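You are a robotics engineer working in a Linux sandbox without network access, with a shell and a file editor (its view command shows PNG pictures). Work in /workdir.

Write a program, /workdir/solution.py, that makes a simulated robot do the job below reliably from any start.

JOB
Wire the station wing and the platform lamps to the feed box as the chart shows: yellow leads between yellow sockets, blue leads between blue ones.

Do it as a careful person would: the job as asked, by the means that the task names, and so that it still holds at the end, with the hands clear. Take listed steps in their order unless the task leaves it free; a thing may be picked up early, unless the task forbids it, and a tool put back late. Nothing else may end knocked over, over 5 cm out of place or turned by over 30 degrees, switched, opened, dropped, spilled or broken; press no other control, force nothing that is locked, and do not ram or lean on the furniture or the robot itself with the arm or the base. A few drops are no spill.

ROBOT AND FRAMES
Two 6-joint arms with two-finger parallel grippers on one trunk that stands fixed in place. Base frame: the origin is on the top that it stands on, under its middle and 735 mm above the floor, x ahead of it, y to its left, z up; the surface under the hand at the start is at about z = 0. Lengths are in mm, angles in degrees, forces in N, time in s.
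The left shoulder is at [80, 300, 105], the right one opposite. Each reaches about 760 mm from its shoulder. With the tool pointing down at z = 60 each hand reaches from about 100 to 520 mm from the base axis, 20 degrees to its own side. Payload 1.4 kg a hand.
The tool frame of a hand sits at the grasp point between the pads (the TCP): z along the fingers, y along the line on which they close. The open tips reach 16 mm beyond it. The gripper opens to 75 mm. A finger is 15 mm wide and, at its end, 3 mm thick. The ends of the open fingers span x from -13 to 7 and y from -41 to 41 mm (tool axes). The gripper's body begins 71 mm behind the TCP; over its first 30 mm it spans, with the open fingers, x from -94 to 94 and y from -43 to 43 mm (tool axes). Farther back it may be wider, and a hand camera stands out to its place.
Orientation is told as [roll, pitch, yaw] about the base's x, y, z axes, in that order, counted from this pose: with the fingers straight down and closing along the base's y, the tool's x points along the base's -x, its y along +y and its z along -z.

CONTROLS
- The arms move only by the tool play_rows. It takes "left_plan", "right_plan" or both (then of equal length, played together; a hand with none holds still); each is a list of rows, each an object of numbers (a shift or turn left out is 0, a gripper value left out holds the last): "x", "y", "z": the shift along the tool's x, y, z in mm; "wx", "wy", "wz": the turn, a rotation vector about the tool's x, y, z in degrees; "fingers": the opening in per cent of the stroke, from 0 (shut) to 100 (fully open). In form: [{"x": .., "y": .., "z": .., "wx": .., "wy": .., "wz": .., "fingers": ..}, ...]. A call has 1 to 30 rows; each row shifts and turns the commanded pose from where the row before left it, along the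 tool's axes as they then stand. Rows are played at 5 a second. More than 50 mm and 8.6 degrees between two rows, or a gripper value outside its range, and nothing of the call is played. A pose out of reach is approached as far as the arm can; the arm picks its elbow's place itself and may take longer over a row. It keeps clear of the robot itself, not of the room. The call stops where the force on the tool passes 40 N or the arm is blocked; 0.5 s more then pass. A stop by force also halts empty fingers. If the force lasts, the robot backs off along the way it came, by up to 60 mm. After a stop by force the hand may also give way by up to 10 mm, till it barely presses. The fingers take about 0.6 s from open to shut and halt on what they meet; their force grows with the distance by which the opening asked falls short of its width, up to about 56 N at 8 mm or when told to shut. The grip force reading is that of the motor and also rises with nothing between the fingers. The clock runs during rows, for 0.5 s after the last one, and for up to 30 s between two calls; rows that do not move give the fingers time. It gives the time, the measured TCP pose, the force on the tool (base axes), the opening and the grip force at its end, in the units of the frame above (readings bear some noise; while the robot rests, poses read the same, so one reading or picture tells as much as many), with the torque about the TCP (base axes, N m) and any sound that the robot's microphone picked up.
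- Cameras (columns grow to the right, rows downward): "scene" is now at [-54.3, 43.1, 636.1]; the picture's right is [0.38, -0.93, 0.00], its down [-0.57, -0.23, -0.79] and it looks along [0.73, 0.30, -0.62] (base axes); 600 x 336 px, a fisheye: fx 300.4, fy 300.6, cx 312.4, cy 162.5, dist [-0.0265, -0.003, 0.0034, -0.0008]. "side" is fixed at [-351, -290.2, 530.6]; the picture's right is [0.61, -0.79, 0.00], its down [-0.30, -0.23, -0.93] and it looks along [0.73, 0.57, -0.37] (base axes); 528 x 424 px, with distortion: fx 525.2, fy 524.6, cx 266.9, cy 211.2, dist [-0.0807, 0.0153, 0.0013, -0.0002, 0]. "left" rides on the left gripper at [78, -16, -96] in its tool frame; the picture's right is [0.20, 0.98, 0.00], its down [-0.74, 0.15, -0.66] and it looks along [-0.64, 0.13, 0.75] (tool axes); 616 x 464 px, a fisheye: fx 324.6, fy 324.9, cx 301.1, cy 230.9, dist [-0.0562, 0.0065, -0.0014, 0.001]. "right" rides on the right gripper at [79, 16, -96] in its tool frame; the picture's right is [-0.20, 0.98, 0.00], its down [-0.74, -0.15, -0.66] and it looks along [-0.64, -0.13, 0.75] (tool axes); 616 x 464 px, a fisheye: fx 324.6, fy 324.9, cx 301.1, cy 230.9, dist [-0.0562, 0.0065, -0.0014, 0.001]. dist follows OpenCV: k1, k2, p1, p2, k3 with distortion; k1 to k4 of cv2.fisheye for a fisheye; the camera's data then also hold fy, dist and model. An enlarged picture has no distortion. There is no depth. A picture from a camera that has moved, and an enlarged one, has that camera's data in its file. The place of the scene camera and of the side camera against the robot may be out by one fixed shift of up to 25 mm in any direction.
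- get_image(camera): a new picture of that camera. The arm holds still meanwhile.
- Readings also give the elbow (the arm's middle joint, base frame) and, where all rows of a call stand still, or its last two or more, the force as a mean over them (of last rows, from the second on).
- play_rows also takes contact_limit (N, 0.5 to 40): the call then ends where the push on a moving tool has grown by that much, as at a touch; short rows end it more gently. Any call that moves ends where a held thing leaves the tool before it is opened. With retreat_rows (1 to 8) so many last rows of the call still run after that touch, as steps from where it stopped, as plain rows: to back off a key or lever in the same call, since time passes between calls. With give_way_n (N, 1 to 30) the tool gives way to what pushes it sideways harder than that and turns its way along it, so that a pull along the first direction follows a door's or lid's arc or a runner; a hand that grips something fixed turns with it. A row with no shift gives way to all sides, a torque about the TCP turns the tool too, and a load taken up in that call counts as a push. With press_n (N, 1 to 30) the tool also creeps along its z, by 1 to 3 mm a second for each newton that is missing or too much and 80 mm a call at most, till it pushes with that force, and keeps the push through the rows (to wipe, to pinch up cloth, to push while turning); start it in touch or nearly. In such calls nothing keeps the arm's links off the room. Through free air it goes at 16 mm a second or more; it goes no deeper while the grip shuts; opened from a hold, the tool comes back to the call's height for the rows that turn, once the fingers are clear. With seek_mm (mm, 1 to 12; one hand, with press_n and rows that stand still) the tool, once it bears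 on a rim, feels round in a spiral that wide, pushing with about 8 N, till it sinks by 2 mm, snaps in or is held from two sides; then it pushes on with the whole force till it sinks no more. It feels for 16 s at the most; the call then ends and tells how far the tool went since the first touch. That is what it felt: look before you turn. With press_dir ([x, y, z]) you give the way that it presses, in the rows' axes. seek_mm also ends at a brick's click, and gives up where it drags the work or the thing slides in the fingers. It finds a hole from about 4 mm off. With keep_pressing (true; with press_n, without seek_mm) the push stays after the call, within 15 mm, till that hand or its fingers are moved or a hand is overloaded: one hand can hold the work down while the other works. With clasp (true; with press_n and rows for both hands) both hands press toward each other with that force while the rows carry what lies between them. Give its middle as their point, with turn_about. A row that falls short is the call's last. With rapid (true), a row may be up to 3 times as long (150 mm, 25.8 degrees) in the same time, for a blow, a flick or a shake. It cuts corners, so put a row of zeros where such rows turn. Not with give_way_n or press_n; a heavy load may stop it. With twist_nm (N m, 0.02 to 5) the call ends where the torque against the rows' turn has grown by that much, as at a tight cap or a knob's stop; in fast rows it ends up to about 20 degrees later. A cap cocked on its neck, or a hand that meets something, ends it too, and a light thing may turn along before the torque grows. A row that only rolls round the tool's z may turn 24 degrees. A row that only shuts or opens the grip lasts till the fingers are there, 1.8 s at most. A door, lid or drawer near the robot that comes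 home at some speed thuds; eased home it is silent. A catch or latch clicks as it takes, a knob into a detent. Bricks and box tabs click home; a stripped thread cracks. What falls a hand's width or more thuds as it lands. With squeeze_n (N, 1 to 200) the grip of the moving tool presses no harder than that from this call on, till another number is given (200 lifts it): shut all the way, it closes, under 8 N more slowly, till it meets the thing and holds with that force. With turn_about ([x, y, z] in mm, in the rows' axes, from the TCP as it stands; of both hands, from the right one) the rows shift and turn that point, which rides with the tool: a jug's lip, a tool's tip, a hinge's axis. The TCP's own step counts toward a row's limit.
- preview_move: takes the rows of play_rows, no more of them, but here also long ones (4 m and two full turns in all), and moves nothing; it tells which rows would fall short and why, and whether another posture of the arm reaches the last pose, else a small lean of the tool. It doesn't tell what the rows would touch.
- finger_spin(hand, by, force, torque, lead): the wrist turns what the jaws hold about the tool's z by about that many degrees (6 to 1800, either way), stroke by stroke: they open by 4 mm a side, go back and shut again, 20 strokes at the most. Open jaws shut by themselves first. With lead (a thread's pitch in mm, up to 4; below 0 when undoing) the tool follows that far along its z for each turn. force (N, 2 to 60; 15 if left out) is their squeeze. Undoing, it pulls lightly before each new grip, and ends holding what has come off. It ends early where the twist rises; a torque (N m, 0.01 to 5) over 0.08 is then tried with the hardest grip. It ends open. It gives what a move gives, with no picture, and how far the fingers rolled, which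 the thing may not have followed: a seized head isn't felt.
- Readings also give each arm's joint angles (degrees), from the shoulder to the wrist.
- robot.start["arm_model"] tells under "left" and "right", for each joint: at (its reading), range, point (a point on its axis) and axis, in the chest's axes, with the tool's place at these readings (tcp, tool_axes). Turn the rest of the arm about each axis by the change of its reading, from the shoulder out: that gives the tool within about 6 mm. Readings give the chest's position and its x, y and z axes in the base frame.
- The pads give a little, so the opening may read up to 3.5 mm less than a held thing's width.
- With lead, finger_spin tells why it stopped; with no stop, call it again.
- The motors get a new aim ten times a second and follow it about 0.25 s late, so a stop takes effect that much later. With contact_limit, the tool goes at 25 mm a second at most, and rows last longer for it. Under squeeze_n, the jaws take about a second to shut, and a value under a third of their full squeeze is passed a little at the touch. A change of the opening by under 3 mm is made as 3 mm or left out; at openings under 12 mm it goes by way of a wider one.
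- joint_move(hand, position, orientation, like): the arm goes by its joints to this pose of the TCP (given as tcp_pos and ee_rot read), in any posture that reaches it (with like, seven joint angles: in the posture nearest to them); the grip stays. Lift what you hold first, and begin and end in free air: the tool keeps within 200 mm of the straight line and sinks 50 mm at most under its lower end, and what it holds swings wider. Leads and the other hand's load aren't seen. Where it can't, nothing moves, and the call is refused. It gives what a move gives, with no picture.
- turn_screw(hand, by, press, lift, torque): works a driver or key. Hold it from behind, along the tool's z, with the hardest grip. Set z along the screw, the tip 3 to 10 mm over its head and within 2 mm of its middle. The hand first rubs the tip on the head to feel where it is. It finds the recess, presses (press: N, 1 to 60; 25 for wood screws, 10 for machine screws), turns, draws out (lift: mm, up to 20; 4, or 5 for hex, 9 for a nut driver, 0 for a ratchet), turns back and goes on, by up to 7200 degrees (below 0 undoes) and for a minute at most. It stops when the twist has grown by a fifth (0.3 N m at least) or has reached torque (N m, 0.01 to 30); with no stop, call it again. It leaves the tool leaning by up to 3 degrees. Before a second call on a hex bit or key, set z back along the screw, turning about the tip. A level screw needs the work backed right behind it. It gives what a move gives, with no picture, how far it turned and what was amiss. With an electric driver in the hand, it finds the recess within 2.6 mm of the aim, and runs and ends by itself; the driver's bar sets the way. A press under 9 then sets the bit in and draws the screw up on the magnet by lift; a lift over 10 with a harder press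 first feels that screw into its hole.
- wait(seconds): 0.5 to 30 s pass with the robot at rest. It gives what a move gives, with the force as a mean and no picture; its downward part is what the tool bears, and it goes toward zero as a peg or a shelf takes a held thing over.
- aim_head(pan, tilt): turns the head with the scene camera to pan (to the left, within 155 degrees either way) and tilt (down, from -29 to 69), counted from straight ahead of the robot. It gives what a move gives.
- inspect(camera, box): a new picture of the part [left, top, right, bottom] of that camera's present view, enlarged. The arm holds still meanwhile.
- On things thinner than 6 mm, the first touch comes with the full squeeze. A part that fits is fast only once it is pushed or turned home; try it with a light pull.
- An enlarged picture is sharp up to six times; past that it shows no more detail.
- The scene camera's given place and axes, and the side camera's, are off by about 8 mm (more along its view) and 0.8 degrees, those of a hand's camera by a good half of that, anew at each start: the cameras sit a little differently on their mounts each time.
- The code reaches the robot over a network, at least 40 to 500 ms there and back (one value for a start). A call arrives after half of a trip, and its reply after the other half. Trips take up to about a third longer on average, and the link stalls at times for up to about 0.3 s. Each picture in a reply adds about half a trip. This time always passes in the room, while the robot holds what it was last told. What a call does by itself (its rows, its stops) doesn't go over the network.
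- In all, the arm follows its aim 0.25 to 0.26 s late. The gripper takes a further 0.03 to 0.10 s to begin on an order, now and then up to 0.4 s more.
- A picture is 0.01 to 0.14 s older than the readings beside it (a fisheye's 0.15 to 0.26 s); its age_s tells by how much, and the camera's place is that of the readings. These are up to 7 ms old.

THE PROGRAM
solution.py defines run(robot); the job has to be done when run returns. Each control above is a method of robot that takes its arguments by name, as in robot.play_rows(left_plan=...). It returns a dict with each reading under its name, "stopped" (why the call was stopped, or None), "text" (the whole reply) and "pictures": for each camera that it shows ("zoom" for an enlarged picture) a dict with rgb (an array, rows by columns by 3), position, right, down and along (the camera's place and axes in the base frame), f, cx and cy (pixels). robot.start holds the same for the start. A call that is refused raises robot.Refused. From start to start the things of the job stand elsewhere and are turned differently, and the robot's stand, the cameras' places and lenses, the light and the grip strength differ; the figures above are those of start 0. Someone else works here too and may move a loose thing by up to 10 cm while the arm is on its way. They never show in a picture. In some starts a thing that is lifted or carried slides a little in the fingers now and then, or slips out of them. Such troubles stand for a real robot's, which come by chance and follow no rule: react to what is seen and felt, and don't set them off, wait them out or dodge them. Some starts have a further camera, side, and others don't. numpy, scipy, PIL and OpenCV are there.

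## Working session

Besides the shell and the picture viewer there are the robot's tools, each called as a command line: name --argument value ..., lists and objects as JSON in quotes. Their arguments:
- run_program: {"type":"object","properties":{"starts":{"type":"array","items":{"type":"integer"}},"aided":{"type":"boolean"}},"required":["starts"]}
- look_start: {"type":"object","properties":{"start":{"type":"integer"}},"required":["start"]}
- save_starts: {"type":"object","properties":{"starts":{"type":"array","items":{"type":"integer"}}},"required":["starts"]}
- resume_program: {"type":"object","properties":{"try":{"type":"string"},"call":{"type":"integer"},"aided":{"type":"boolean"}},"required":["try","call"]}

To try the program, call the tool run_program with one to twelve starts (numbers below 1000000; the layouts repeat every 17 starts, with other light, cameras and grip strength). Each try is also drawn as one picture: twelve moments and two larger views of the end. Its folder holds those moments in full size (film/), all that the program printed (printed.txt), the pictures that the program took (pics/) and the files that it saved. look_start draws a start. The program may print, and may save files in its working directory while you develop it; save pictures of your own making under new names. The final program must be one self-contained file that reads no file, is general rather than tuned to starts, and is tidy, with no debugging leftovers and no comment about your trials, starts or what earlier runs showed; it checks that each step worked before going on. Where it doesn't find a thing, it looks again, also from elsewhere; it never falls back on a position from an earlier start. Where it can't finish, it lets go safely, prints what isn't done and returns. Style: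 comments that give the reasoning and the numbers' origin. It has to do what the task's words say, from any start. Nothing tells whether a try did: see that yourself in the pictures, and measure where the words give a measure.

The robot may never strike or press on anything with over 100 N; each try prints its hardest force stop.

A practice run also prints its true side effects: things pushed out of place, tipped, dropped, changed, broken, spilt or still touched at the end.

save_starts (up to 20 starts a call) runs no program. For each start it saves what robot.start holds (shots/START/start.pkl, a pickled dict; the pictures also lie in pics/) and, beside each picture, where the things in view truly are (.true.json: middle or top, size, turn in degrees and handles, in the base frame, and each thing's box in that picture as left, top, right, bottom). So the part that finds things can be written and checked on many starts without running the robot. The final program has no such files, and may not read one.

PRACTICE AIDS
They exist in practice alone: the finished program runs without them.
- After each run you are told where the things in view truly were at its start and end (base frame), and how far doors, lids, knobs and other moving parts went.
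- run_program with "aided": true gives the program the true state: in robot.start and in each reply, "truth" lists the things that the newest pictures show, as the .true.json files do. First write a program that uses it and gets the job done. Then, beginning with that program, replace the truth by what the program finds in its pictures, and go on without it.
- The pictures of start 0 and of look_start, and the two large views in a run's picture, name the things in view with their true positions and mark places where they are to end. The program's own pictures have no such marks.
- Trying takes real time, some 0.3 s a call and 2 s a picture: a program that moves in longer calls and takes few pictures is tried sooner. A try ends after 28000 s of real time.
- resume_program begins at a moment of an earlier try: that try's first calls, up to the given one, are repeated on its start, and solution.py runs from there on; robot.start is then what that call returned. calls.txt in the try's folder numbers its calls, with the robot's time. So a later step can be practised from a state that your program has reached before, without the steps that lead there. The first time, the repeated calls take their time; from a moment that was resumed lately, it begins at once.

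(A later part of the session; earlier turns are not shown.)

run_program --starts '[187,204,179,188,191,200,180,198,184,185,186,193]'

```text
start 187: the program ran to its end; ended at 1295 s after 823 calls; force stops 0; side effects: none; picture: runs/043_start187/film.png
truly, at the start (base frame, mm): yellow lead middle [552.0, 424.0, 3.0]; yellow plug middle [402.0, 391.0, 6.0], turned 114.0 degrees; yellow plug middle [415.0, 352.0, 6.0], turned 111.0 degrees; yellow lead middle [331.0, 86.0, 16.0]; yellow plug middle [389.0, 219.0, 6.0], turned 161.0 degrees; yellow plug middle [427.0, 205.0, 6.0], turned 161.0 degrees; blue lead middle [569.0, 482.0, 3.0]; blue plug middle [507.0, 344.0, 6.0], turned 153.0 degrees; blue plug middle [541.0, 328.0, 6.0], turned 159.0 degrees; blue lead middle [248.0, 166.0, 2.0]; blue plug middle [283.0, 316.0, 6.0], turned 159.0 degrees; blue plug middle [321.0, 302.0, 6.0], turned 159.0 degrees; scatter jar middle [543.0, -168.0, 396.0], turned -147.0 degrees; model goods van middle [556.0, -153.0, 527.0], turned 43.0 degrees; wiring chart middle [640.0, 8.0, 133.0], turned -135.0 degrees; scatter jar middle [618.0, -93.0, 396.0], turned -138.0 degrees
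truly, at the end (base frame, mm): yellow lead middle [536.0, 260.0, 64.0]; yellow plug middle [445.0, 147.0, 52.0], turned -96.0 degrees; yellow plug middle [653.0, 354.0, 52.0], turned 62.0 degrees; yellow lead middle [409.0, 141.0, 57.0]; yellow plug middle [556.0, 258.0, 52.0], turned 29.0 degrees; yellow plug middle [349.0, 50.0, 52.0], turned -135.0 degrees; blue lead middle [537.0, 281.0, 47.0]; blue plug middle [422.0, 123.0, 52.0], turned 96.0 degrees; blue plug middle [629.0, 330.0, 52.0], turned 46.0 degrees; blue lead middle [407.0, 122.0, 65.0]; blue plug middle [532.0, 233.0, 52.0], turned -135.0 degrees; blue plug middle [325.0, 26.0, 52.0], turned -136.0 degrees; scatter jar middle [543.0, -168.0, 396.0], turned -147.0 degrees; model goods van middle [556.0, -153.0, 527.0], turned 43.0 degrees; scatter jar middle [618.0, -93.0, 396.0], turned -138.0 degrees
Trying anew: the plug does not sit well in the fingers
Trying anew: the plug does not sit well in the fingers
Trying anew: the plug does not sit well in the fingers
Trying anew: the plug does not sit well in the fingers
Trying anew: the plug does not sit well in the fingers
Trying anew: the plug does not sit well in the fingers
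Trying anew: the plug does not sit well in the fingers
All eight plugs are home.

start 204: the program ran to its end; ended at 1169 s after 809 calls; force stops 0; side effects: none; picture: runs/043_start204/film.png
truly, at the start (base frame, mm): yellow lead middle [552.0, 424.0, 3.0]; yellow plug middle [402.0, 391.0, 6.0], turned 114.0 degrees; yellow plug middle [415.0, 352.0, 6.0], turned 111.0 degrees; yellow lead middle [331.0, 86.0, 16.0]; yellow plug middle [389.0, 219.0, 6.0], turned 161.0 degrees; yellow plug middle [427.0, 205.0, 6.0], turned 161.0 degrees; blue lead middle [569.0, 482.0, 3.0]; blue plug middle [507.0, 344.0, 6.0], turned 153.0 degrees; blue plug middle [541.0, 328.0, 6.0], turned 159.0 degrees; blue lead middle [248.0, 166.0, 2.0]; blue plug middle [283.0, 316.0, 6.0], turned 159.0 degrees; blue plug middle [321.0, 302.0, 6.0], turned 159.0 degrees; scatter jar middle [543.0, -168.0, 396.0], turned -147.0 degrees; model goods van middle [556.0, -153.0, 527.0], turned 43.0 degrees; wiring chart middle [640.0, 8.0, 133.0], turned -135.0 degrees; scatter jar middle [618.0, -93.0, 396.0], turned -138.0 degrees
truly, at the end (base frame, mm): yellow lead middle [542.0, 255.0, 61.0]; yellow plug middle [445.0, 147.0, 52.0], turned -95.0 degrees; yellow plug middle [653.0, 354.0, 52.0], turned 63.0 degrees; yellow lead middle [410.0, 140.0, 54.0]; yellow plug middle [556.0, 258.0, 52.0], turned 29.0 degrees; yellow plug middle [349.0, 50.0, 52.0], turned -136.0 degrees; blue lead middle [533.0, 277.0, 49.0]; blue plug middle [422.0, 123.0, 52.0], turned 112.0 degrees; blue plug middle [629.0, 330.0, 52.0], turned 47.0 degrees; blue lead middle [400.0, 121.0, 57.0]; blue plug middle [532.0, 233.0, 52.0], turned -135.0 degrees; blue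 plug middle [325.0, 26.0, 52.0], turned -139.0 degrees; scatter jar middle [543.0, -168.0, 396.0], turned -147.0 degrees; model goods van middle [556.0, -153.0, 527.0], turned 43.0 degrees; scatter jar middle [618.0, -93.0, 396.0], turned -138.0 degrees
Trying anew: the plug does not sit well in the fingers
Trying anew: the plug does not sit well in the fingers
Trying anew: the plug does not sit well in the fingers
Trying anew: the plug does not sit well in the fingers
Trying anew: the plug does not sit well in the fingers
Trying anew: the plug does not sit well in the fingers
Trying anew: the plug does not sit well in the fingers
Trying anew: the plug does not sit well in the fingers
All eight plugs are home.

start 179: the program ran to its end; ended at 2270 s after 1665 calls; force stops 1, the hardest at 40 N; side effects: none; picture: runs/043_start179/film.png
truly, at the start (base frame, mm): yellow lead middle [517.0, 423.0, 2.0]; yellow plug middle [367.0, 383.0, 6.0], turned 112.0 degrees; yellow plug middle [383.0, 347.0, 6.0], turned 112.0 degrees; yellow lead middle [251.0, 59.0, 2.0]; yellow plug middle [361.0, 168.0, 6.0], turned 127.0 degrees; yellow plug middle [385.0, 136.0, 6.0], turned 127.0 degrees; blue lead middle [640.0, 383.0, 16.0]; blue plug middle [509.0, 322.0, 6.0], turned 131.0 degrees; blue plug middle [536.0, 291.0, 6.0], turned 131.0 degrees; blue lead middle [194.0, 199.0, 2.0]; blue plug middle [294.0, 317.0, 6.0], turned 132.0 degrees; blue plug middle [321.0, 287.0, 6.0], turned 132.0 degrees; scatter jar middle [543.0, -168.0, 396.0], turned -147.0 degrees; wiring chart middle [648.0, 31.0, 133.0], turned -135.0 degrees; model goods van middle [556.0, -153.0, 527.0], turned 43.0 degrees; scatter jar middle [618.0, -93.0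, 396.0], turned -138.0 degrees
truly, at the end (base frame, mm): yellow lead middle [556.0, 258.0, 66.0]; yellow plug middle [446.0, 147.0, 52.0], turned 146.0 degrees; yellow plug middle [653.0, 354.0, 52.0], turned 42.0 degrees; yellow lead middle [396.0, 140.0, 51.0]; yellow plug middle [556.0, 257.0, 52.0], turned -136.0 degrees; yellow plug middle [349.0, 50.0, 52.0], turned -135.0 degrees; blue lead middle [576.0, 281.0, 47.0]; blue plug middle [531.0, 412.0, 6.0], turned 26.0 degrees; blue plug middle [422.0, 123.0, 52.0], turned 147.0 degrees; blue lead middle [389.0, 131.0, 45.0]; blue plug middle [532.0, 233.0, 52.0], turned -135.0 degrees; blue plug middle [325.0, 26.0, 52.0], turned -136.0 degrees; scatter jar middle [543.0, -168.0, 396.0], turned -147.0 degrees; model goods van middle [556.0, -153.0, 527.0], turned 43.0 degrees; scatter jar middle [618.0, -93.0, 396.0], turned -138.0 degrees
Trying anew: the plug does not sit well in the fingers
Trying anew: the plug does not sit well in the fingers
Trying anew: the plug does not sit well in the fingers
Trying anew: the plug does not sit well in the fingers
Trying anew: the plug does not sit well in the fingers
Trying anew: the plug does not sit well in the fingers
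Trying anew: the plug does not sit well in the fingers
Trying anew: the plug does not sit well in the fingers
Trying anew: the plug does not sit well in the fingers
Trying anew: the plug does not sit well in the fingers
Trying anew: the plug does not sit well in the fingers
Trying anew: the plug does not sit well in the fingers
Trying anew: the plug does not sit well in the fingers
Trying anew: the plug does not sit well in the fingers
Trying anew: the plug does not sit well in the fingers
Trying anew: the plug does not sit well in the fingers
Trying anew: the plug is not in the fingers
Trying anew: the plug is not in the fingers
Trying anew: the plug is not in the fingers
Trying anew: the plug is not in the fingers
Trying anew: the plug is not in the fingers
Trying anew: the plug is not in the fingers
Trying anew: the plug is not in the fingers
Trying anew: the plug is not in the fingers
Trying anew: the plug does not sit well in the fingers
Trying anew: the plug is not in the fingers
Not plugged in: blue at STATION WING

start 188: the program ran to its end; ended at 1721 s after 1127 calls; force stops 0; side effects: none; picture: runs/043_start188/film.png
truly, at the start (base frame, mm): yellow lead middle [569.0, 508.0, 2.0]; yellow plug middle [450.0, 409.0, 6.0], turned 137.0 degrees; yellow plug middle [480.0, 382.0, 6.0], turned 137.0 degrees; yellow lead middle [291.0, 66.0, 3.0]; yellow plug middle [369.0, 181.0, 6.0], turned 164.0 degrees; yellow plug middle [407.0, 171.0, 6.0], turned 164.0 degrees; blue lead middle [578.0, 371.0, 2.0]; blue plug middle [473.0, 276.0, 6.0], turned 114.0 degrees; blue plug middle [486.0, 241.0, 6.0], turned 122.0 degrees; blue lead middle [258.0, 116.0, 2.0]; blue plug middle [294.0, 266.0, 6.0], turned 159.0 degrees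; blue plug middle [331.0, 252.0, 6.0], turned 159.0 degrees; scatter jar middle [543.0, -168.0, 396.0], turned -147.0 degrees; wiring chart middle [665.0, 34.0, 133.0], turned -135.0 degrees; model goods van middle [556.0, -153.0, 527.0], turned 43.0 degrees; scatter jar middle [618.0, -93.0, 396.0], turned -138.0 degrees
truly, at the end (base frame, mm): yellow lead middle [733.0, 401.0, 57.0]; yellow plug middle [653.0, 354.0, 52.0], turned 62.0 degrees; yellow plug middle [664.0, 392.0, 28.0], turned 32.0 degrees; yellow lead middle [400.0, 133.0, 46.0]; yellow plug middle [556.0, 258.0, 52.0], turned -136.0 degrees; yellow plug middle [349.0, 50.0, 52.0], turned -142.0 degrees; blue lead middle [547.0, 267.0, 60.0]; blue plug middle [629.0, 330.0, 52.0], turned 45.0 degrees; blue plug middle [421.0, 123.0, 52.0], turned 53.0 degrees; blue lead middle [384.0, 137.0, 42.0]; blue plug middle [532.0, 233.0, 52.0], turned -136.0 degrees; blue plug middle [325.0, 26.0, 52.0], turned -136.0 degrees; scatter jar middle [543.0, -168.0, 396.0], turned -147.0 degrees; model goods van middle [556.0, -153.0, 527.0], turned 43.0 degrees; scatter jar middle [618.0, -93.0, 396.0], turned -138.0 degrees
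Trying anew: the plug is not in the fingers
Trying anew: the plug does not sit well in the fingers
Trying anew: the plug has slid in the fingers
Trying anew: the plug is not in the fingers
Trying anew: the plug does not sit well in the fingers
Trying anew: the plug does not sit well in the fingers
Trying anew: the plug does not sit well in the fingers
Trying anew: the plug does not sit well in the fingers
Trying anew: the plug does not sit well in the fingers
Trying anew: the plug does not sit well in the fingers
Trying anew: the plug does not sit well in the fingers
Trying anew: the plug does not sit well in the fingers
Not plugged in: yellow at WING

start 191: the program ran to its end; ended at 1296 s after 938 calls; force stops 0; side effects: none; picture: runs/043_start191/film.png
truly, at the start (base frame, mm): yellow lead middle [261.0, 655.0, 2.0]; yellow plug middle [225.0, 504.0, 6.0], turned 174.0 degrees; yellow plug middle [265.0, 500.0, 6.0], turned 174.0 degrees; yellow lead middle [347.0, 164.0, 2.0]; yellow plug middle [333.0, 308.0, 6.0], turned -163.0 degrees; yellow plug middle [372.0, 319.0, 6.0], turned -163.0 degrees; blue lead middle [350.0, 573.0, 2.0]; blue plug middle [339.0, 439.0, 6.0], turned 149.0 degrees; blue plug middle [352.0, 418.0, 6.0], turned 142.0 degrees; blue lead middle [205.0, 195.0, 2.0]; blue plug middle [198.0, 349.0, 6.0], turned 175.0 degrees; blue plug middle [237.0, 346.0, 6.0], turned 175.0 degrees
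truly, at the end (base frame, mm): yellow lead middle [383.0, 495.0, 51.0]; yellow plug middle [411.0, 319.0, 52.0], turned 130.0 degrees; yellow plug middle [411.0, 612.0, 52.0], turned 92.0 degrees; yellow lead middle [393.0, 282.0, 55.0]; yellow plug middle [411.0, 475.0, 52.0], turned -90.0 degrees; yellow plug middle [411.0, 182.0, 52.0], turned -90.0 degrees; blue lead middle [382.0, 477.0, 57.0]; blue plug middle [411.0, 285.0, 52.0], turned 135.0 degrees; blue plug middle [411.0, 578.0, 52.0], turned 91.0 degrees; blue lead middle [398.0, 270.0, 64.0]; blue plug middle [411.0, 441.0, 52.0], turned -90.0 degrees; blue plug middle [411.0, 148.0, 52.0], turned -90.0 degrees
Trying anew: the plug does not sit well in the fingers
Trying anew: the plug does not sit well in the fingers
Trying anew: the plug does not sit well in the fingers
Trying anew: the plug does not sit well in the fingers
Trying anew: the plug does not sit well in the fingers
Trying anew: the plug does not sit well in the fingers
Trying anew: the plug does not sit well in the fingers
Trying anew: the plug does not sit well in the fingers
Trying anew: the plug does not sit well in the fingers
All eight plugs are home.

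start 200: the program ran to its end; ended at 1600 s after 1073 calls; force stops 0; side effects: none; picture: runs/043_start200/film.png
truly, at the start (base frame, mm): yellow lead middle [475.0, 542.0, 2.0]; yellow plug middle [400.0, 407.0, 6.0], turned 158.0 degrees; yellow plug middle [437.0, 392.0, 6.0], turned 158.0 degrees; yellow lead middle [265.0, 55.0, 2.0]; yellow plug middle [350.0, 159.0, 6.0], turned 165.0 degrees; yellow plug middle [389.0, 149.0, 6.0], turned 165.0 degrees; blue lead middle [537.0, 498.0, 2.0]; blue plug middle [498.0, 348.0, 6.0], turned 173.0 degrees; blue plug middle [538.0, 344.0, 6.0], turned 173.0 degrees; blue lead middle [352.0, 187.0, 2.0]; blue plug middle [444.0, 279.0, 6.0], turned 162.0 degrees; blue plug middle [482.0, 267.0, 6.0], turned 162.0 degrees; scatter jar middle [543.0, -168.0, 396.0], turned -147.0 degrees; wiring chart middle [648.0, 31.0, 133.0], turned -135.0 degrees; model goods van middle [556.0, -153.0, 527.0], turned 43.0 degrees; scatter jar middle [618.0, -93.0, 396.0], turned -138.0 degrees
truly, at the end (base frame, mm): yellow lead middle [549.0, 290.0, 59.0]; yellow plug middle [446.0, 147.0, 52.0], turned -99.0 degrees; yellow plug middle [653.0, 354.0, 52.0], turned 47.0 degrees; yellow lead middle [434.0, 166.0, 61.0]; yellow plug middle [555.0, 258.0, 52.0], turned -134.0 degrees; yellow plug middle [349.0, 50.0, 52.0], turned -164.0 degrees; blue lead middle [538.0, 269.0, 63.0]; blue plug middle [421.0, 123.0, 52.0], turned 85.0 degrees; blue plug middle [629.0, 330.0, 52.0], turned 51.0 degrees; blue lead middle [393.0, 122.0, 58.0]; blue plug middle [532.0, 233.0, 52.0], turned -141.0 degrees; blue plug middle [325.0, 26.0, 52.0], turned -143.0 degrees; scatter jar middle [543.0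, -168.0, 396.0], turned -147.0 degrees; model goods van middle [556.0, -153.0, 527.0], turned 43.0 degrees; scatter jar middle [618.0, -93.0, 396.0], turned -138.0 degrees
Trying anew: the plug does not sit well in the fingers
Trying anew: the plug does not sit well in the fingers
Trying anew: the plug does not sit well in the fingers
Trying anew: the plug does not sit well in the fingers
Trying anew: the plug does not sit well in the fingers
Trying anew: the plug does not sit well in the fingers
Trying anew: the plug does not sit well in the fingers
Trying anew: the plug does not sit well in the fingers
Trying anew: the plug does not sit well in the fingers
Trying anew: the plug does not sit well in the fingers
Trying anew: the plug does not sit well in the fingers
All eight plugs are home.

start 180: the program ran to its end; ended at 1672 s after 1152 calls; force stops 0; side effects: none; picture: runs/043_start180/film.png
truly, at the start (base frame, mm): yellow lead middle [557.0, 547.0, 2.0]; yellow plug middle [449.0, 437.0, 6.0], turned 143.0 degrees; yellow plug middle [481.0, 413.0, 6.0], turned 143.0 degrees; yellow lead middle [324.0, 197.0, 2.0]; yellow plug middle [415.0, 321.0, 6.0], turned 104.0 degrees; yellow plug middle [425.0, 282.0, 6.0], turned 104.0 degrees; blue lead middle [616.0, 431.0, 2.0]; blue plug middle [495.0, 343.0, 6.0], turned 123.0 degrees; blue plug middle [516.0, 310.0, 6.0], turned 123.0 degrees; blue lead middle [202.0, 199.0, 2.0]; blue plug middle [323.0, 296.0, 6.0], turned 121.0 degrees; blue plug middle [343.0, 261.0, 6.0], turned 121.0 degrees; scatter jar middle [543.0, -168.0, 396.0], turned -147.0 degrees; wiring chart middle [648.0, 31.0, 133.0], turned -135.0 degrees; model goods van middle [556.0, -153.0,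 527.0], turned 43.0 degrees; scatter jar middle [618.0, -93.0, 396.0], turned -138.0 degrees
truly, at the end (base frame, mm): yellow lead middle [541.0, 273.0, 51.0]; yellow plug middle [445.0, 147.0, 52.0], turned 70.0 degrees; yellow plug middle [653.0, 354.0, 52.0], turned 59.0 degrees; yellow lead middle [408.0, 138.0, 58.0]; yellow plug middle [556.0, 258.0, 52.0], turned -136.0 degrees; yellow plug middle [349.0, 50.0, 52.0], turned -142.0 degrees; blue lead middle [523.0, 244.0, 58.0]; blue plug middle [422.0, 123.0, 52.0], turned 85.0 degrees; blue plug middle [628.0, 331.0, 52.0], turned -16.0 degrees; blue lead middle [393.0, 128.0, 51.0]; blue plug middle [532.0, 233.0, 52.0], turned -134.0 degrees; blue plug middle [325.0, 26.0, 52.0], turned -137.0 degrees; scatter jar middle [543.0, -168.0, 396.0], turned -147.0 degrees; model goods van middle [556.0, -153.0, 527.0], turned 43.0 degrees; scatter jar middle [618.0, -93.0, 396.0], turned -138.0 degrees
Trying anew: the plug does not sit well in the fingers
Trying anew: the plug does not sit well in the fingers
Trying anew: the plug does not sit well in the fingers
Trying anew: the plug does not sit well in the fingers
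Trying anew: the plug does not sit well in the fingers
Trying anew: the plug does not sit well in the fingers
Trying anew: the plug does not sit well in the fingers
Trying anew: the plug does not sit well in the fingers
Trying anew: the plug does not sit well in the fingers
Trying anew: the plug does not sit well in the fingers
Trying anew: the plug does not sit well in the fingers
Trying anew: the plug does not sit well in the fingers
Trying anew: the plug has slid in the fingers
Trying anew: the plug does not sit well in the fingers
All eight plugs are home.

start 198: the program ran to its end; ended at 1648 s after 1260 calls; force stops 0; side effects: none; picture: runs/043_start198/film.png
truly, at the start (base frame, mm): yellow lead middle [560.0, 513.0, 2.0]; yellow plug middle [458.0, 396.0, 6.0], turned 146.0 degrees; yellow plug middle [491.0, 374.0, 6.0], turned 146.0 degrees; yellow lead middle [219.0, 123.0, 2.0]; yellow plug middle [362.0, 183.0, 6.0], turned 105.0 degrees; yellow plug middle [372.0, 144.0, 6.0], turned 105.0 degrees; blue lead middle [532.0, 394.0, 2.0]; blue plug middle [402.0, 309.0, 6.0], turned 131.0 degrees; blue plug middle [428.0, 279.0, 6.0], turned 131.0 degrees; blue lead middle [217.0, 255.0, 2.0]; blue plug middle [324.0, 367.0, 6.0], turned 129.0 degrees; blue plug middle [349.0, 336.0, 6.0], turned 129.0 degrees; scatter jar middle [543.0, -168.0, 396.0], turned -147.0 degrees; wiring chart middle [649.0, 28.0, 133.0], turned -135.0 degrees; model goods van middle [556.0, -153.0, 527.0], turned 43.0 degrees; scatter jar middle [618.0, -93.0, 396.0], turned -138.0 degrees
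truly, at the end (base frame, mm): yellow lead middle [543.0, 271.0, 61.0]; yellow plug middle [445.0, 147.0, 52.0], turned 69.0 degrees; yellow plug middle [653.0, 354.0, 52.0], turned 53.0 degrees; yellow lead middle [403.0, 140.0, 56.0]; yellow plug middle [556.0, 257.0, 52.0], turned -132.0 degrees; yellow plug middle [349.0, 50.0, 52.0], turned -135.0 degrees; blue lead middle [530.0, 244.0, 70.0]; blue plug middle [421.0, 123.0, 52.0], turned 25.0 degrees; blue plug middle [628.0, 331.0, 52.0], turned -136.0 degrees; blue lead middle [390.0, 124.0, 53.0]; blue plug middle [532.0, 233.0, 52.0], turned -135.0 degrees; blue plug middle [325.0, 26.0, 52.0], turned -136.0 degrees; scatter jar middle [543.0, -168.0, 396.0], turned -147.0 degrees; model goods van middle [556.0, -153.0, 527.0], turned 43.0 degrees; scatter jar middle [618.0, -93.0, 396.0], turned -138.0 degrees
Trying anew: the plug has slid in the fingers
Trying anew: the plug does not sit well in the fingers
Trying anew: the plug does not sit well in the fingers
Trying anew: the plug does not sit well in the fingers
Trying anew: the plug does not sit well in the fingers
Trying anew: the plug does not sit well in the fingers
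Trying anew: the plug does not sit well in the fingers
Trying anew: the plug does not sit well in the fingers
Trying anew: the plug does not sit well in the fingers
Trying anew: the plug does not sit well in the fingers
Trying anew: the plug does not sit well in the fingers
Trying anew: the plug does not sit well in the fingers
Trying anew: the plug does not sit well in the fingers
Trying anew: the plug does not sit well in the fingers
Trying anew: the plug does not sit well in the fingers
All eight plugs are home.

start 184: the program ran to its end; ended at 2269 s after 1411 calls; force stops 0; side effects: none; picture: runs/043_start184/film.png
truly, at the start (base frame, mm): yellow lead middle [494.0, 469.0, 2.0]; yellow plug middle [388.0, 358.0, 6.0], turned 144.0 degrees; yellow plug middle [420.0, 334.0, 6.0], turned 144.0 degrees; yellow lead middle [225.0, 132.0, 3.0]; yellow plug middle [361.0, 203.0, 6.0], turned 112.0 degrees; yellow plug middle [377.0, 164.0, 6.0], turned 113.0 degrees; blue lead middle [578.0, 381.0, 2.0]; blue plug middle [459.0, 296.0, 6.0], turned 117.0 degrees; blue plug middle [477.0, 260.0, 6.0], turned 117.0 degrees; blue lead middle [242.0, 111.0, 3.0]; blue plug middle [298.0, 254.0, 6.0], turned 147.0 degrees; blue plug middle [334.0, 235.0, 6.0], turned 149.0 degrees; scatter jar middle [543.0, -168.0, 396.0], turned -147.0 degrees; wiring chart middle [641.0, 14.0, 133.0], turned -134.0 degrees; model goods van middle [556.0, -153.0, 527.0], turned 43.0 degrees; scatter jar middle [618.0, -93.0, 396.0], turned -138.0 degrees
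truly, at the end (base frame, mm): yellow lead middle [535.0, 300.0, 44.0]; yellow plug middle [446.0, 147.0, 52.0], turned 86.0 degrees; yellow plug middle [653.0, 354.0, 52.0], turned 51.0 degrees; yellow lead middle [214.0, 186.0, 7.0]; yellow plug middle [334.0, 178.0, 6.0], turned 130.0 degrees; yellow plug middle [269.0, 376.0, 6.0], turned -37.0 degrees; blue lead middle [513.0, 333.0, 26.0]; blue plug middle [323.0, 246.0, 8.0], turned 108.0 degrees; blue plug middle [629.0, 330.0, 52.0], turned 43.0 degrees; blue lead middle [230.0, 140.0, 8.0]; blue plug middle [298.0, 304.0, 6.0], turned 159.0 degrees; blue plug middle [277.0, 99.0, 6.0], turned 105.0 degrees; scatter jar middle [543.0, -168.0, 396.0], turned -147.0 degrees; model goods van middle [556.0, -153.0, 527.0], turned 43.0 degrees; scatter jar middle [618.0, -93.0, 396.0], turned -138.0 degrees
Trying anew: the plug does not sit well in the fingers
Trying anew: the pin does not find the hole
Trying anew: the plug does not sit well in the fingers
Trying anew: the plug does not sit well in the fingers
Trying anew: the plug does not sit well in the fingers
Trying anew: the plug does not sit well in the fingers
Trying anew: the plug does not sit well in the fingers
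Trying anew: the plug has slid in the fingers
Trying anew: the plug does not sit well in the fingers
Trying anew: the plug does not sit well in the fingers
Trying anew: the plug does not sit well in the fingers
Trying anew: the plug does not sit well in the fingers
Trying anew: the plug does not sit well in the fingers
Trying anew: the plug has slid in the fingers
Trying anew: the plug does not sit well in the fingers
Trying anew: the plug does not sit well in the fingers
Trying anew: the plug does not sit well in the fingers
Trying anew: the plug does not sit well in the fingers
Not plugged in: blue at WING, blue at PLATFORM, yellow at PLATFORM, blue at LAMPS, yellow at LAMPS

start 185: the program ran to its end; ended at 1464 s after 992 calls; force stops 0; side effects: none; picture: runs/043_start185/film.png
truly, at the start (base frame, mm): yellow lead middle [547.0, 475.0, 2.0]; yellow plug middle [414.0, 396.0, 6.0], turned 129.0 degrees; yellow plug middle [439.0, 364.0, 6.0], turned 129.0 degrees; yellow lead middle [344.0, 161.0, 4.0]; yellow plug middle [390.0, 303.0, 6.0], turned 154.0 degrees; yellow plug middle [426.0, 285.0, 6.0], turned 154.0 degrees; blue lead middle [631.0, 432.0, 2.0]; blue plug middle [514.0, 347.0, 6.0], turned 115.0 degrees; blue plug middle [531.0, 311.0, 6.0], turned 115.0 degrees; blue lead middle [297.0, 101.0, 2.0]; blue plug middle [402.0, 214.0, 6.0], turned 129.0 degrees; blue plug middle [428.0, 183.0, 6.0], turned 129.0 degrees; scatter jar middle [543.0, -168.0, 396.0], turned -147.0 degrees; wiring chart middle [629.0, 0.0, 133.0], turned -134.0 degrees; model goods van middle [556.0, -153.0, 527.0], turned 43.0 degrees; scatter jar middle [618.0, -93.0, 396.0], turned -138.0 degrees
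truly, at the end (base frame, mm): yellow lead middle [535.0, 290.0, 51.0]; yellow plug middle [446.0, 147.0, 52.0], turned 85.0 degrees; yellow plug middle [653.0, 354.0, 52.0], turned 57.0 degrees; yellow lead middle [411.0, 135.0, 61.0]; yellow plug middle [556.0, 258.0, 52.0], turned -135.0 degrees; yellow plug middle [349.0, 50.0, 52.0], turned -138.0 degrees; blue lead middle [524.0, 278.0, 48.0]; blue plug middle [421.0, 123.0, 52.0], turned 86.0 degrees; blue plug middle [629.0, 330.0, 52.0], turned 45.0 degrees; blue lead middle [402.0, 123.0, 64.0]; blue plug middle [532.0, 234.0, 52.0], turned -136.0 degrees; blue plug middle [325.0, 26.0, 52.0], turned -136.0 degrees; scatter jar middle [543.0, -168.0, 396.0], turned -147.0 degrees; model goods van middle [556.0, -153.0, 527.0], turned 43.0 degrees; scatter jar middle [618.0, -93.0, 396.0], turned -138.0 degrees
Trying anew: the plug does not sit well in the fingers
Trying anew: the plug does not sit well in the fingers
Trying anew: the plug does not sit well in the fingers
Trying anew: the plug does not sit well in the fingers
Trying anew: the plug does not sit well in the fingers
Trying anew: the plug does not sit well in the fingers
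Trying anew: the plug does not sit well in the fingers
Trying anew: the plug does not sit well in the fingers
Trying anew: the plug does not sit well in the fingers
Trying anew: the plug does not sit well in the fingers
All eight plugs are home.

start 186: the program ran to its end; ended at 1574 s after 1064 calls; force stops 0; side effects: none; picture: runs/043_start186/film.png
truly, at the start (base frame, mm): yellow lead middle [304.0, 286.0, 3.0]; yellow plug middle [206.0, 166.0, 6.0], turned 150.0 degrees; yellow plug middle [241.0, 146.0, 6.0], turned 149.0 degrees; yellow lead middle [292.0, -198.0, 2.0]; yellow plug middle [299.0, -44.0, 6.0], turned 170.0 degrees; yellow plug middle [339.0, -51.0, 6.0], turned 170.0 degrees; blue lead middle [277.0, 314.0, 3.0]; blue plug middle [315.0, 164.0, 6.0], turned -159.0 degrees; blue plug middle [353.0, 178.0, 6.0], turned -161.0 degrees; blue lead middle [158.0, -70.0, 2.0]; blue plug middle [201.0, 78.0, 6.0], turned 157.0 degrees; blue plug middle [237.0, 62.0, 6.0], turned 157.0 degrees; wiring chart middle [636.0, 80.0, 133.0], turned -90.0 degrees; scatter jar middle [703.0, 265.0, 396.0], turned -102.0 degrees; scatter jar middle [703.0, 371.0, 396.0], turned -93.0 degrees; scatter jar middle [703.0, 159.0, 396.0], turned -75.0 degrees
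truly, at the end (base frame, mm): yellow lead middle [398.0, 176.0, 65.0]; yellow plug middle [411.0, 19.0, 52.0], turned 92.0 degrees; yellow plug middle [411.0, 312.0, 52.0], turned 34.0 degrees; yellow lead middle [366.0, -7.0, 40.0]; yellow plug middle [411.0, 175.0, 52.0], turned -131.0 degrees; yellow plug middle [411.0, -118.0, 52.0], turned -92.0 degrees; blue lead middle [401.0, 175.0, 62.0]; blue plug middle [411.0, -15.0, 52.0], turned 155.0 degrees; blue plug middle [411.0, 278.0, 52.0], turned 92.0 degrees; blue lead middle [368.0, -31.0, 40.0]; blue plug middle [411.0, 141.0, 52.0], turned -130.0 degrees; blue plug middle [411.0, -152.0, 52.0], turned -92.0 degrees; scatter jar middle [703.0, -135.0, 396.0], turned -102.0 degrees
Trying anew: the pin does not find the hole
Trying anew: the plug does not sit well in the fingers
Trying anew: the plug does not sit well in the fingers
Trying anew: the plug does not sit well in the fingers
Trying anew: the plug does not sit well in the fingers
Trying anew: the plug does not sit well in the fingers
Trying anew: the plug does not sit well in the fingers
Trying anew: the plug does not sit well in the fingers
Trying anew: the plug does not sit well in the fingers
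Trying anew: the plug has slid in the fingers
Trying anew: the plug does not sit well in the fingers
All eight plugs are home.

start 193: the program ran to its end; ended at 1344 s after 988 calls; force stops 0; side effects: none; picture: runs/043_start193/film.png
truly, at the start (base frame, mm): yellow lead middle [542.0, 482.0, 2.0]; yellow plug middle [427.0, 409.0, 6.0], turned 101.0 degrees; yellow plug middle [435.0, 370.0, 6.0], turned 101.0 degrees; yellow lead middle [251.0, 30.0, 5.0]; yellow plug middle [331.0, 152.0, 6.0], turned 155.0 degrees; yellow plug middle [367.0, 135.0, 6.0], turned 155.0 degrees; blue lead middle [523.0, 389.0, 2.0]; blue plug middle [421.0, 272.0, 6.0], turned 146.0 degrees; blue plug middle [455.0, 250.0, 6.0], turned 146.0 degrees; blue lead middle [195.0, 67.0, 2.0]; blue plug middle [260.0, 207.0, 6.0], turned 148.0 degrees; blue plug middle [294.0, 186.0, 6.0], turned 148.0 degrees; scatter jar middle [543.0, -168.0, 396.0], turned -147.0 degrees; wiring chart middle [648.0, 31.0, 133.0], turned -135.0 degrees; model goods van middle [556.0, -153.0, 527.0], turned 43.0 degrees; scatter jar middle [618.0, -93.0, 396.0], turned -138.0 degrees
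truly, at the end (base frame, mm): yellow lead middle [540.0, 275.0, 58.0]; yellow plug middle [446.0, 147.0, 52.0], turned 84.0 degrees; yellow plug middle [652.0, 354.0, 52.0], turned 56.0 degrees; yellow lead middle [424.0, 150.0, 61.0]; yellow plug middle [556.0, 258.0, 52.0], turned -136.0 degrees; yellow plug middle [349.0, 50.0, 52.0], turned -136.0 degrees; blue lead middle [523.0, 272.0, 43.0]; blue plug middle [421.0, 123.0, 52.0], turned 86.0 degrees; blue plug middle [629.0, 330.0, 52.0], turned 47.0 degrees; blue lead middle [398.0, 121.0, 60.0]; blue plug middle [532.0, 233.0, 52.0], turned -76.0 degrees; blue plug middle [325.0, 26.0, 52.0], turned -137.0 degrees; scatter jar middle [543.0, -168.0, 396.0], turned -147.0 degrees; model goods van middle [556.0, -153.0, 527.0], turned 43.0 degrees; scatter jar middle [618.0, -93.0, 396.0], turned -138.0 degrees
Trying anew: the plug does not sit well in the fingers
Trying anew: the plug does not sit well in the fingers
Trying anew: the plug does not sit well in the fingers
Trying anew: the plug does not sit well in the fingers
Trying anew: the plug does not sit well in the fingers
Trying anew: the plug slipped or the hand met something on the way to the socket
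Trying anew: the plug does not sit well in the fingers
Trying anew: the plug does not sit well in the fingers
Trying anew: the plug does not sit well in the fingers
Trying anew: the plug does not sit well in the fingers
All eight plugs are home.
```

```bash
cd /workdir && ls && diff -r src src_ctx12a; cat build.py
```

```text
__pycache__
aims.pkl
aimset.py
ba.pkl
brief.py
brief.sh
build.py
cal0.pkl
cal7.pkl
callat.py
carve.py
carve2.py
clut.py
core.py
cross.py
des.py
dev.py
drops.py
ds.py
dsheet.py
edit.py
ent.py
f3.py
fit0.py
fl.py
fp.py
fs.py
held.py
held_ref.pkl
hv.py
ins.py
last.sh
layouts.pkl
lh.py
lnd.py
loopa.py
meta.py
obs.pkl
pics
piv.py
piv2.py
piv3.py
pv4.py
pv5.py
reach.py
resume.json
runs
sheet.py
shots
solution.py
src
src_ctx10
src_ctx11
src_ctx12a
src_ctx2
src_ctx3
src_ctx4
src_ctx5
src_ctx6
src_ctx7
src_ctx8
src_ctx9
start0
surv.py
sv.py
t1.py
t10.py
t11.py
t12.py
t13.py
t14.py
t15.py
t16.py
t17.py
t18.py
t19.py
t2.py
t20.py
t21.py
t22.py
t23.py
t24.py
t25.py
t26.py
t3.py
t30.py
t31.py
t32.py
t32_52.pkl
t32_67.pkl
t33.py
t34.py
t4.py
t40.py
t5.py
t6.py
t7.py
t8.py
t9.py
tips.py
v
views.pkl
wall.py
diff -r src/p7_work.py src_ctx12a/p7_work.py
207c207
<         self.arm.grip(0, squeeze_n=200)
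---
>         self.arm.grip(0)
309a310,312
>         # For a moment the fingers are just loose, so that both they and the plug come down flat on the table.
>         arm.release(16)
>         self.hand.sink(5)
diff -r src/p8_job.py src_ctx12a/p8_job.py
48c48
<         return x > -74 and abs(y) < END
---
>         return x > -64 and abs(y) < END
192c192
<             if end.tries < 20 and cost < best[0]:
---
>             if end.tries < 12 and cost < best[0]:
import sys,glob,re
parts=sorted(glob.glob('/workdir/src/p[0-9]_*.py'))
src=''.join(open(p).read() for p in parts)
open('/workdir/core.py','w').write(src)
if sys.argv[1:]==['final']:
    src=''.join(l for l in src.splitlines(True) if not re.match(r'\s*(say|say_if|dump)\(',l) and '# DEV' not in l)
else:
    for extra in sys.argv[1:]: src+='\n\n'+open(extra).read()
open('/workdir/solution.py','w').write(src)
```

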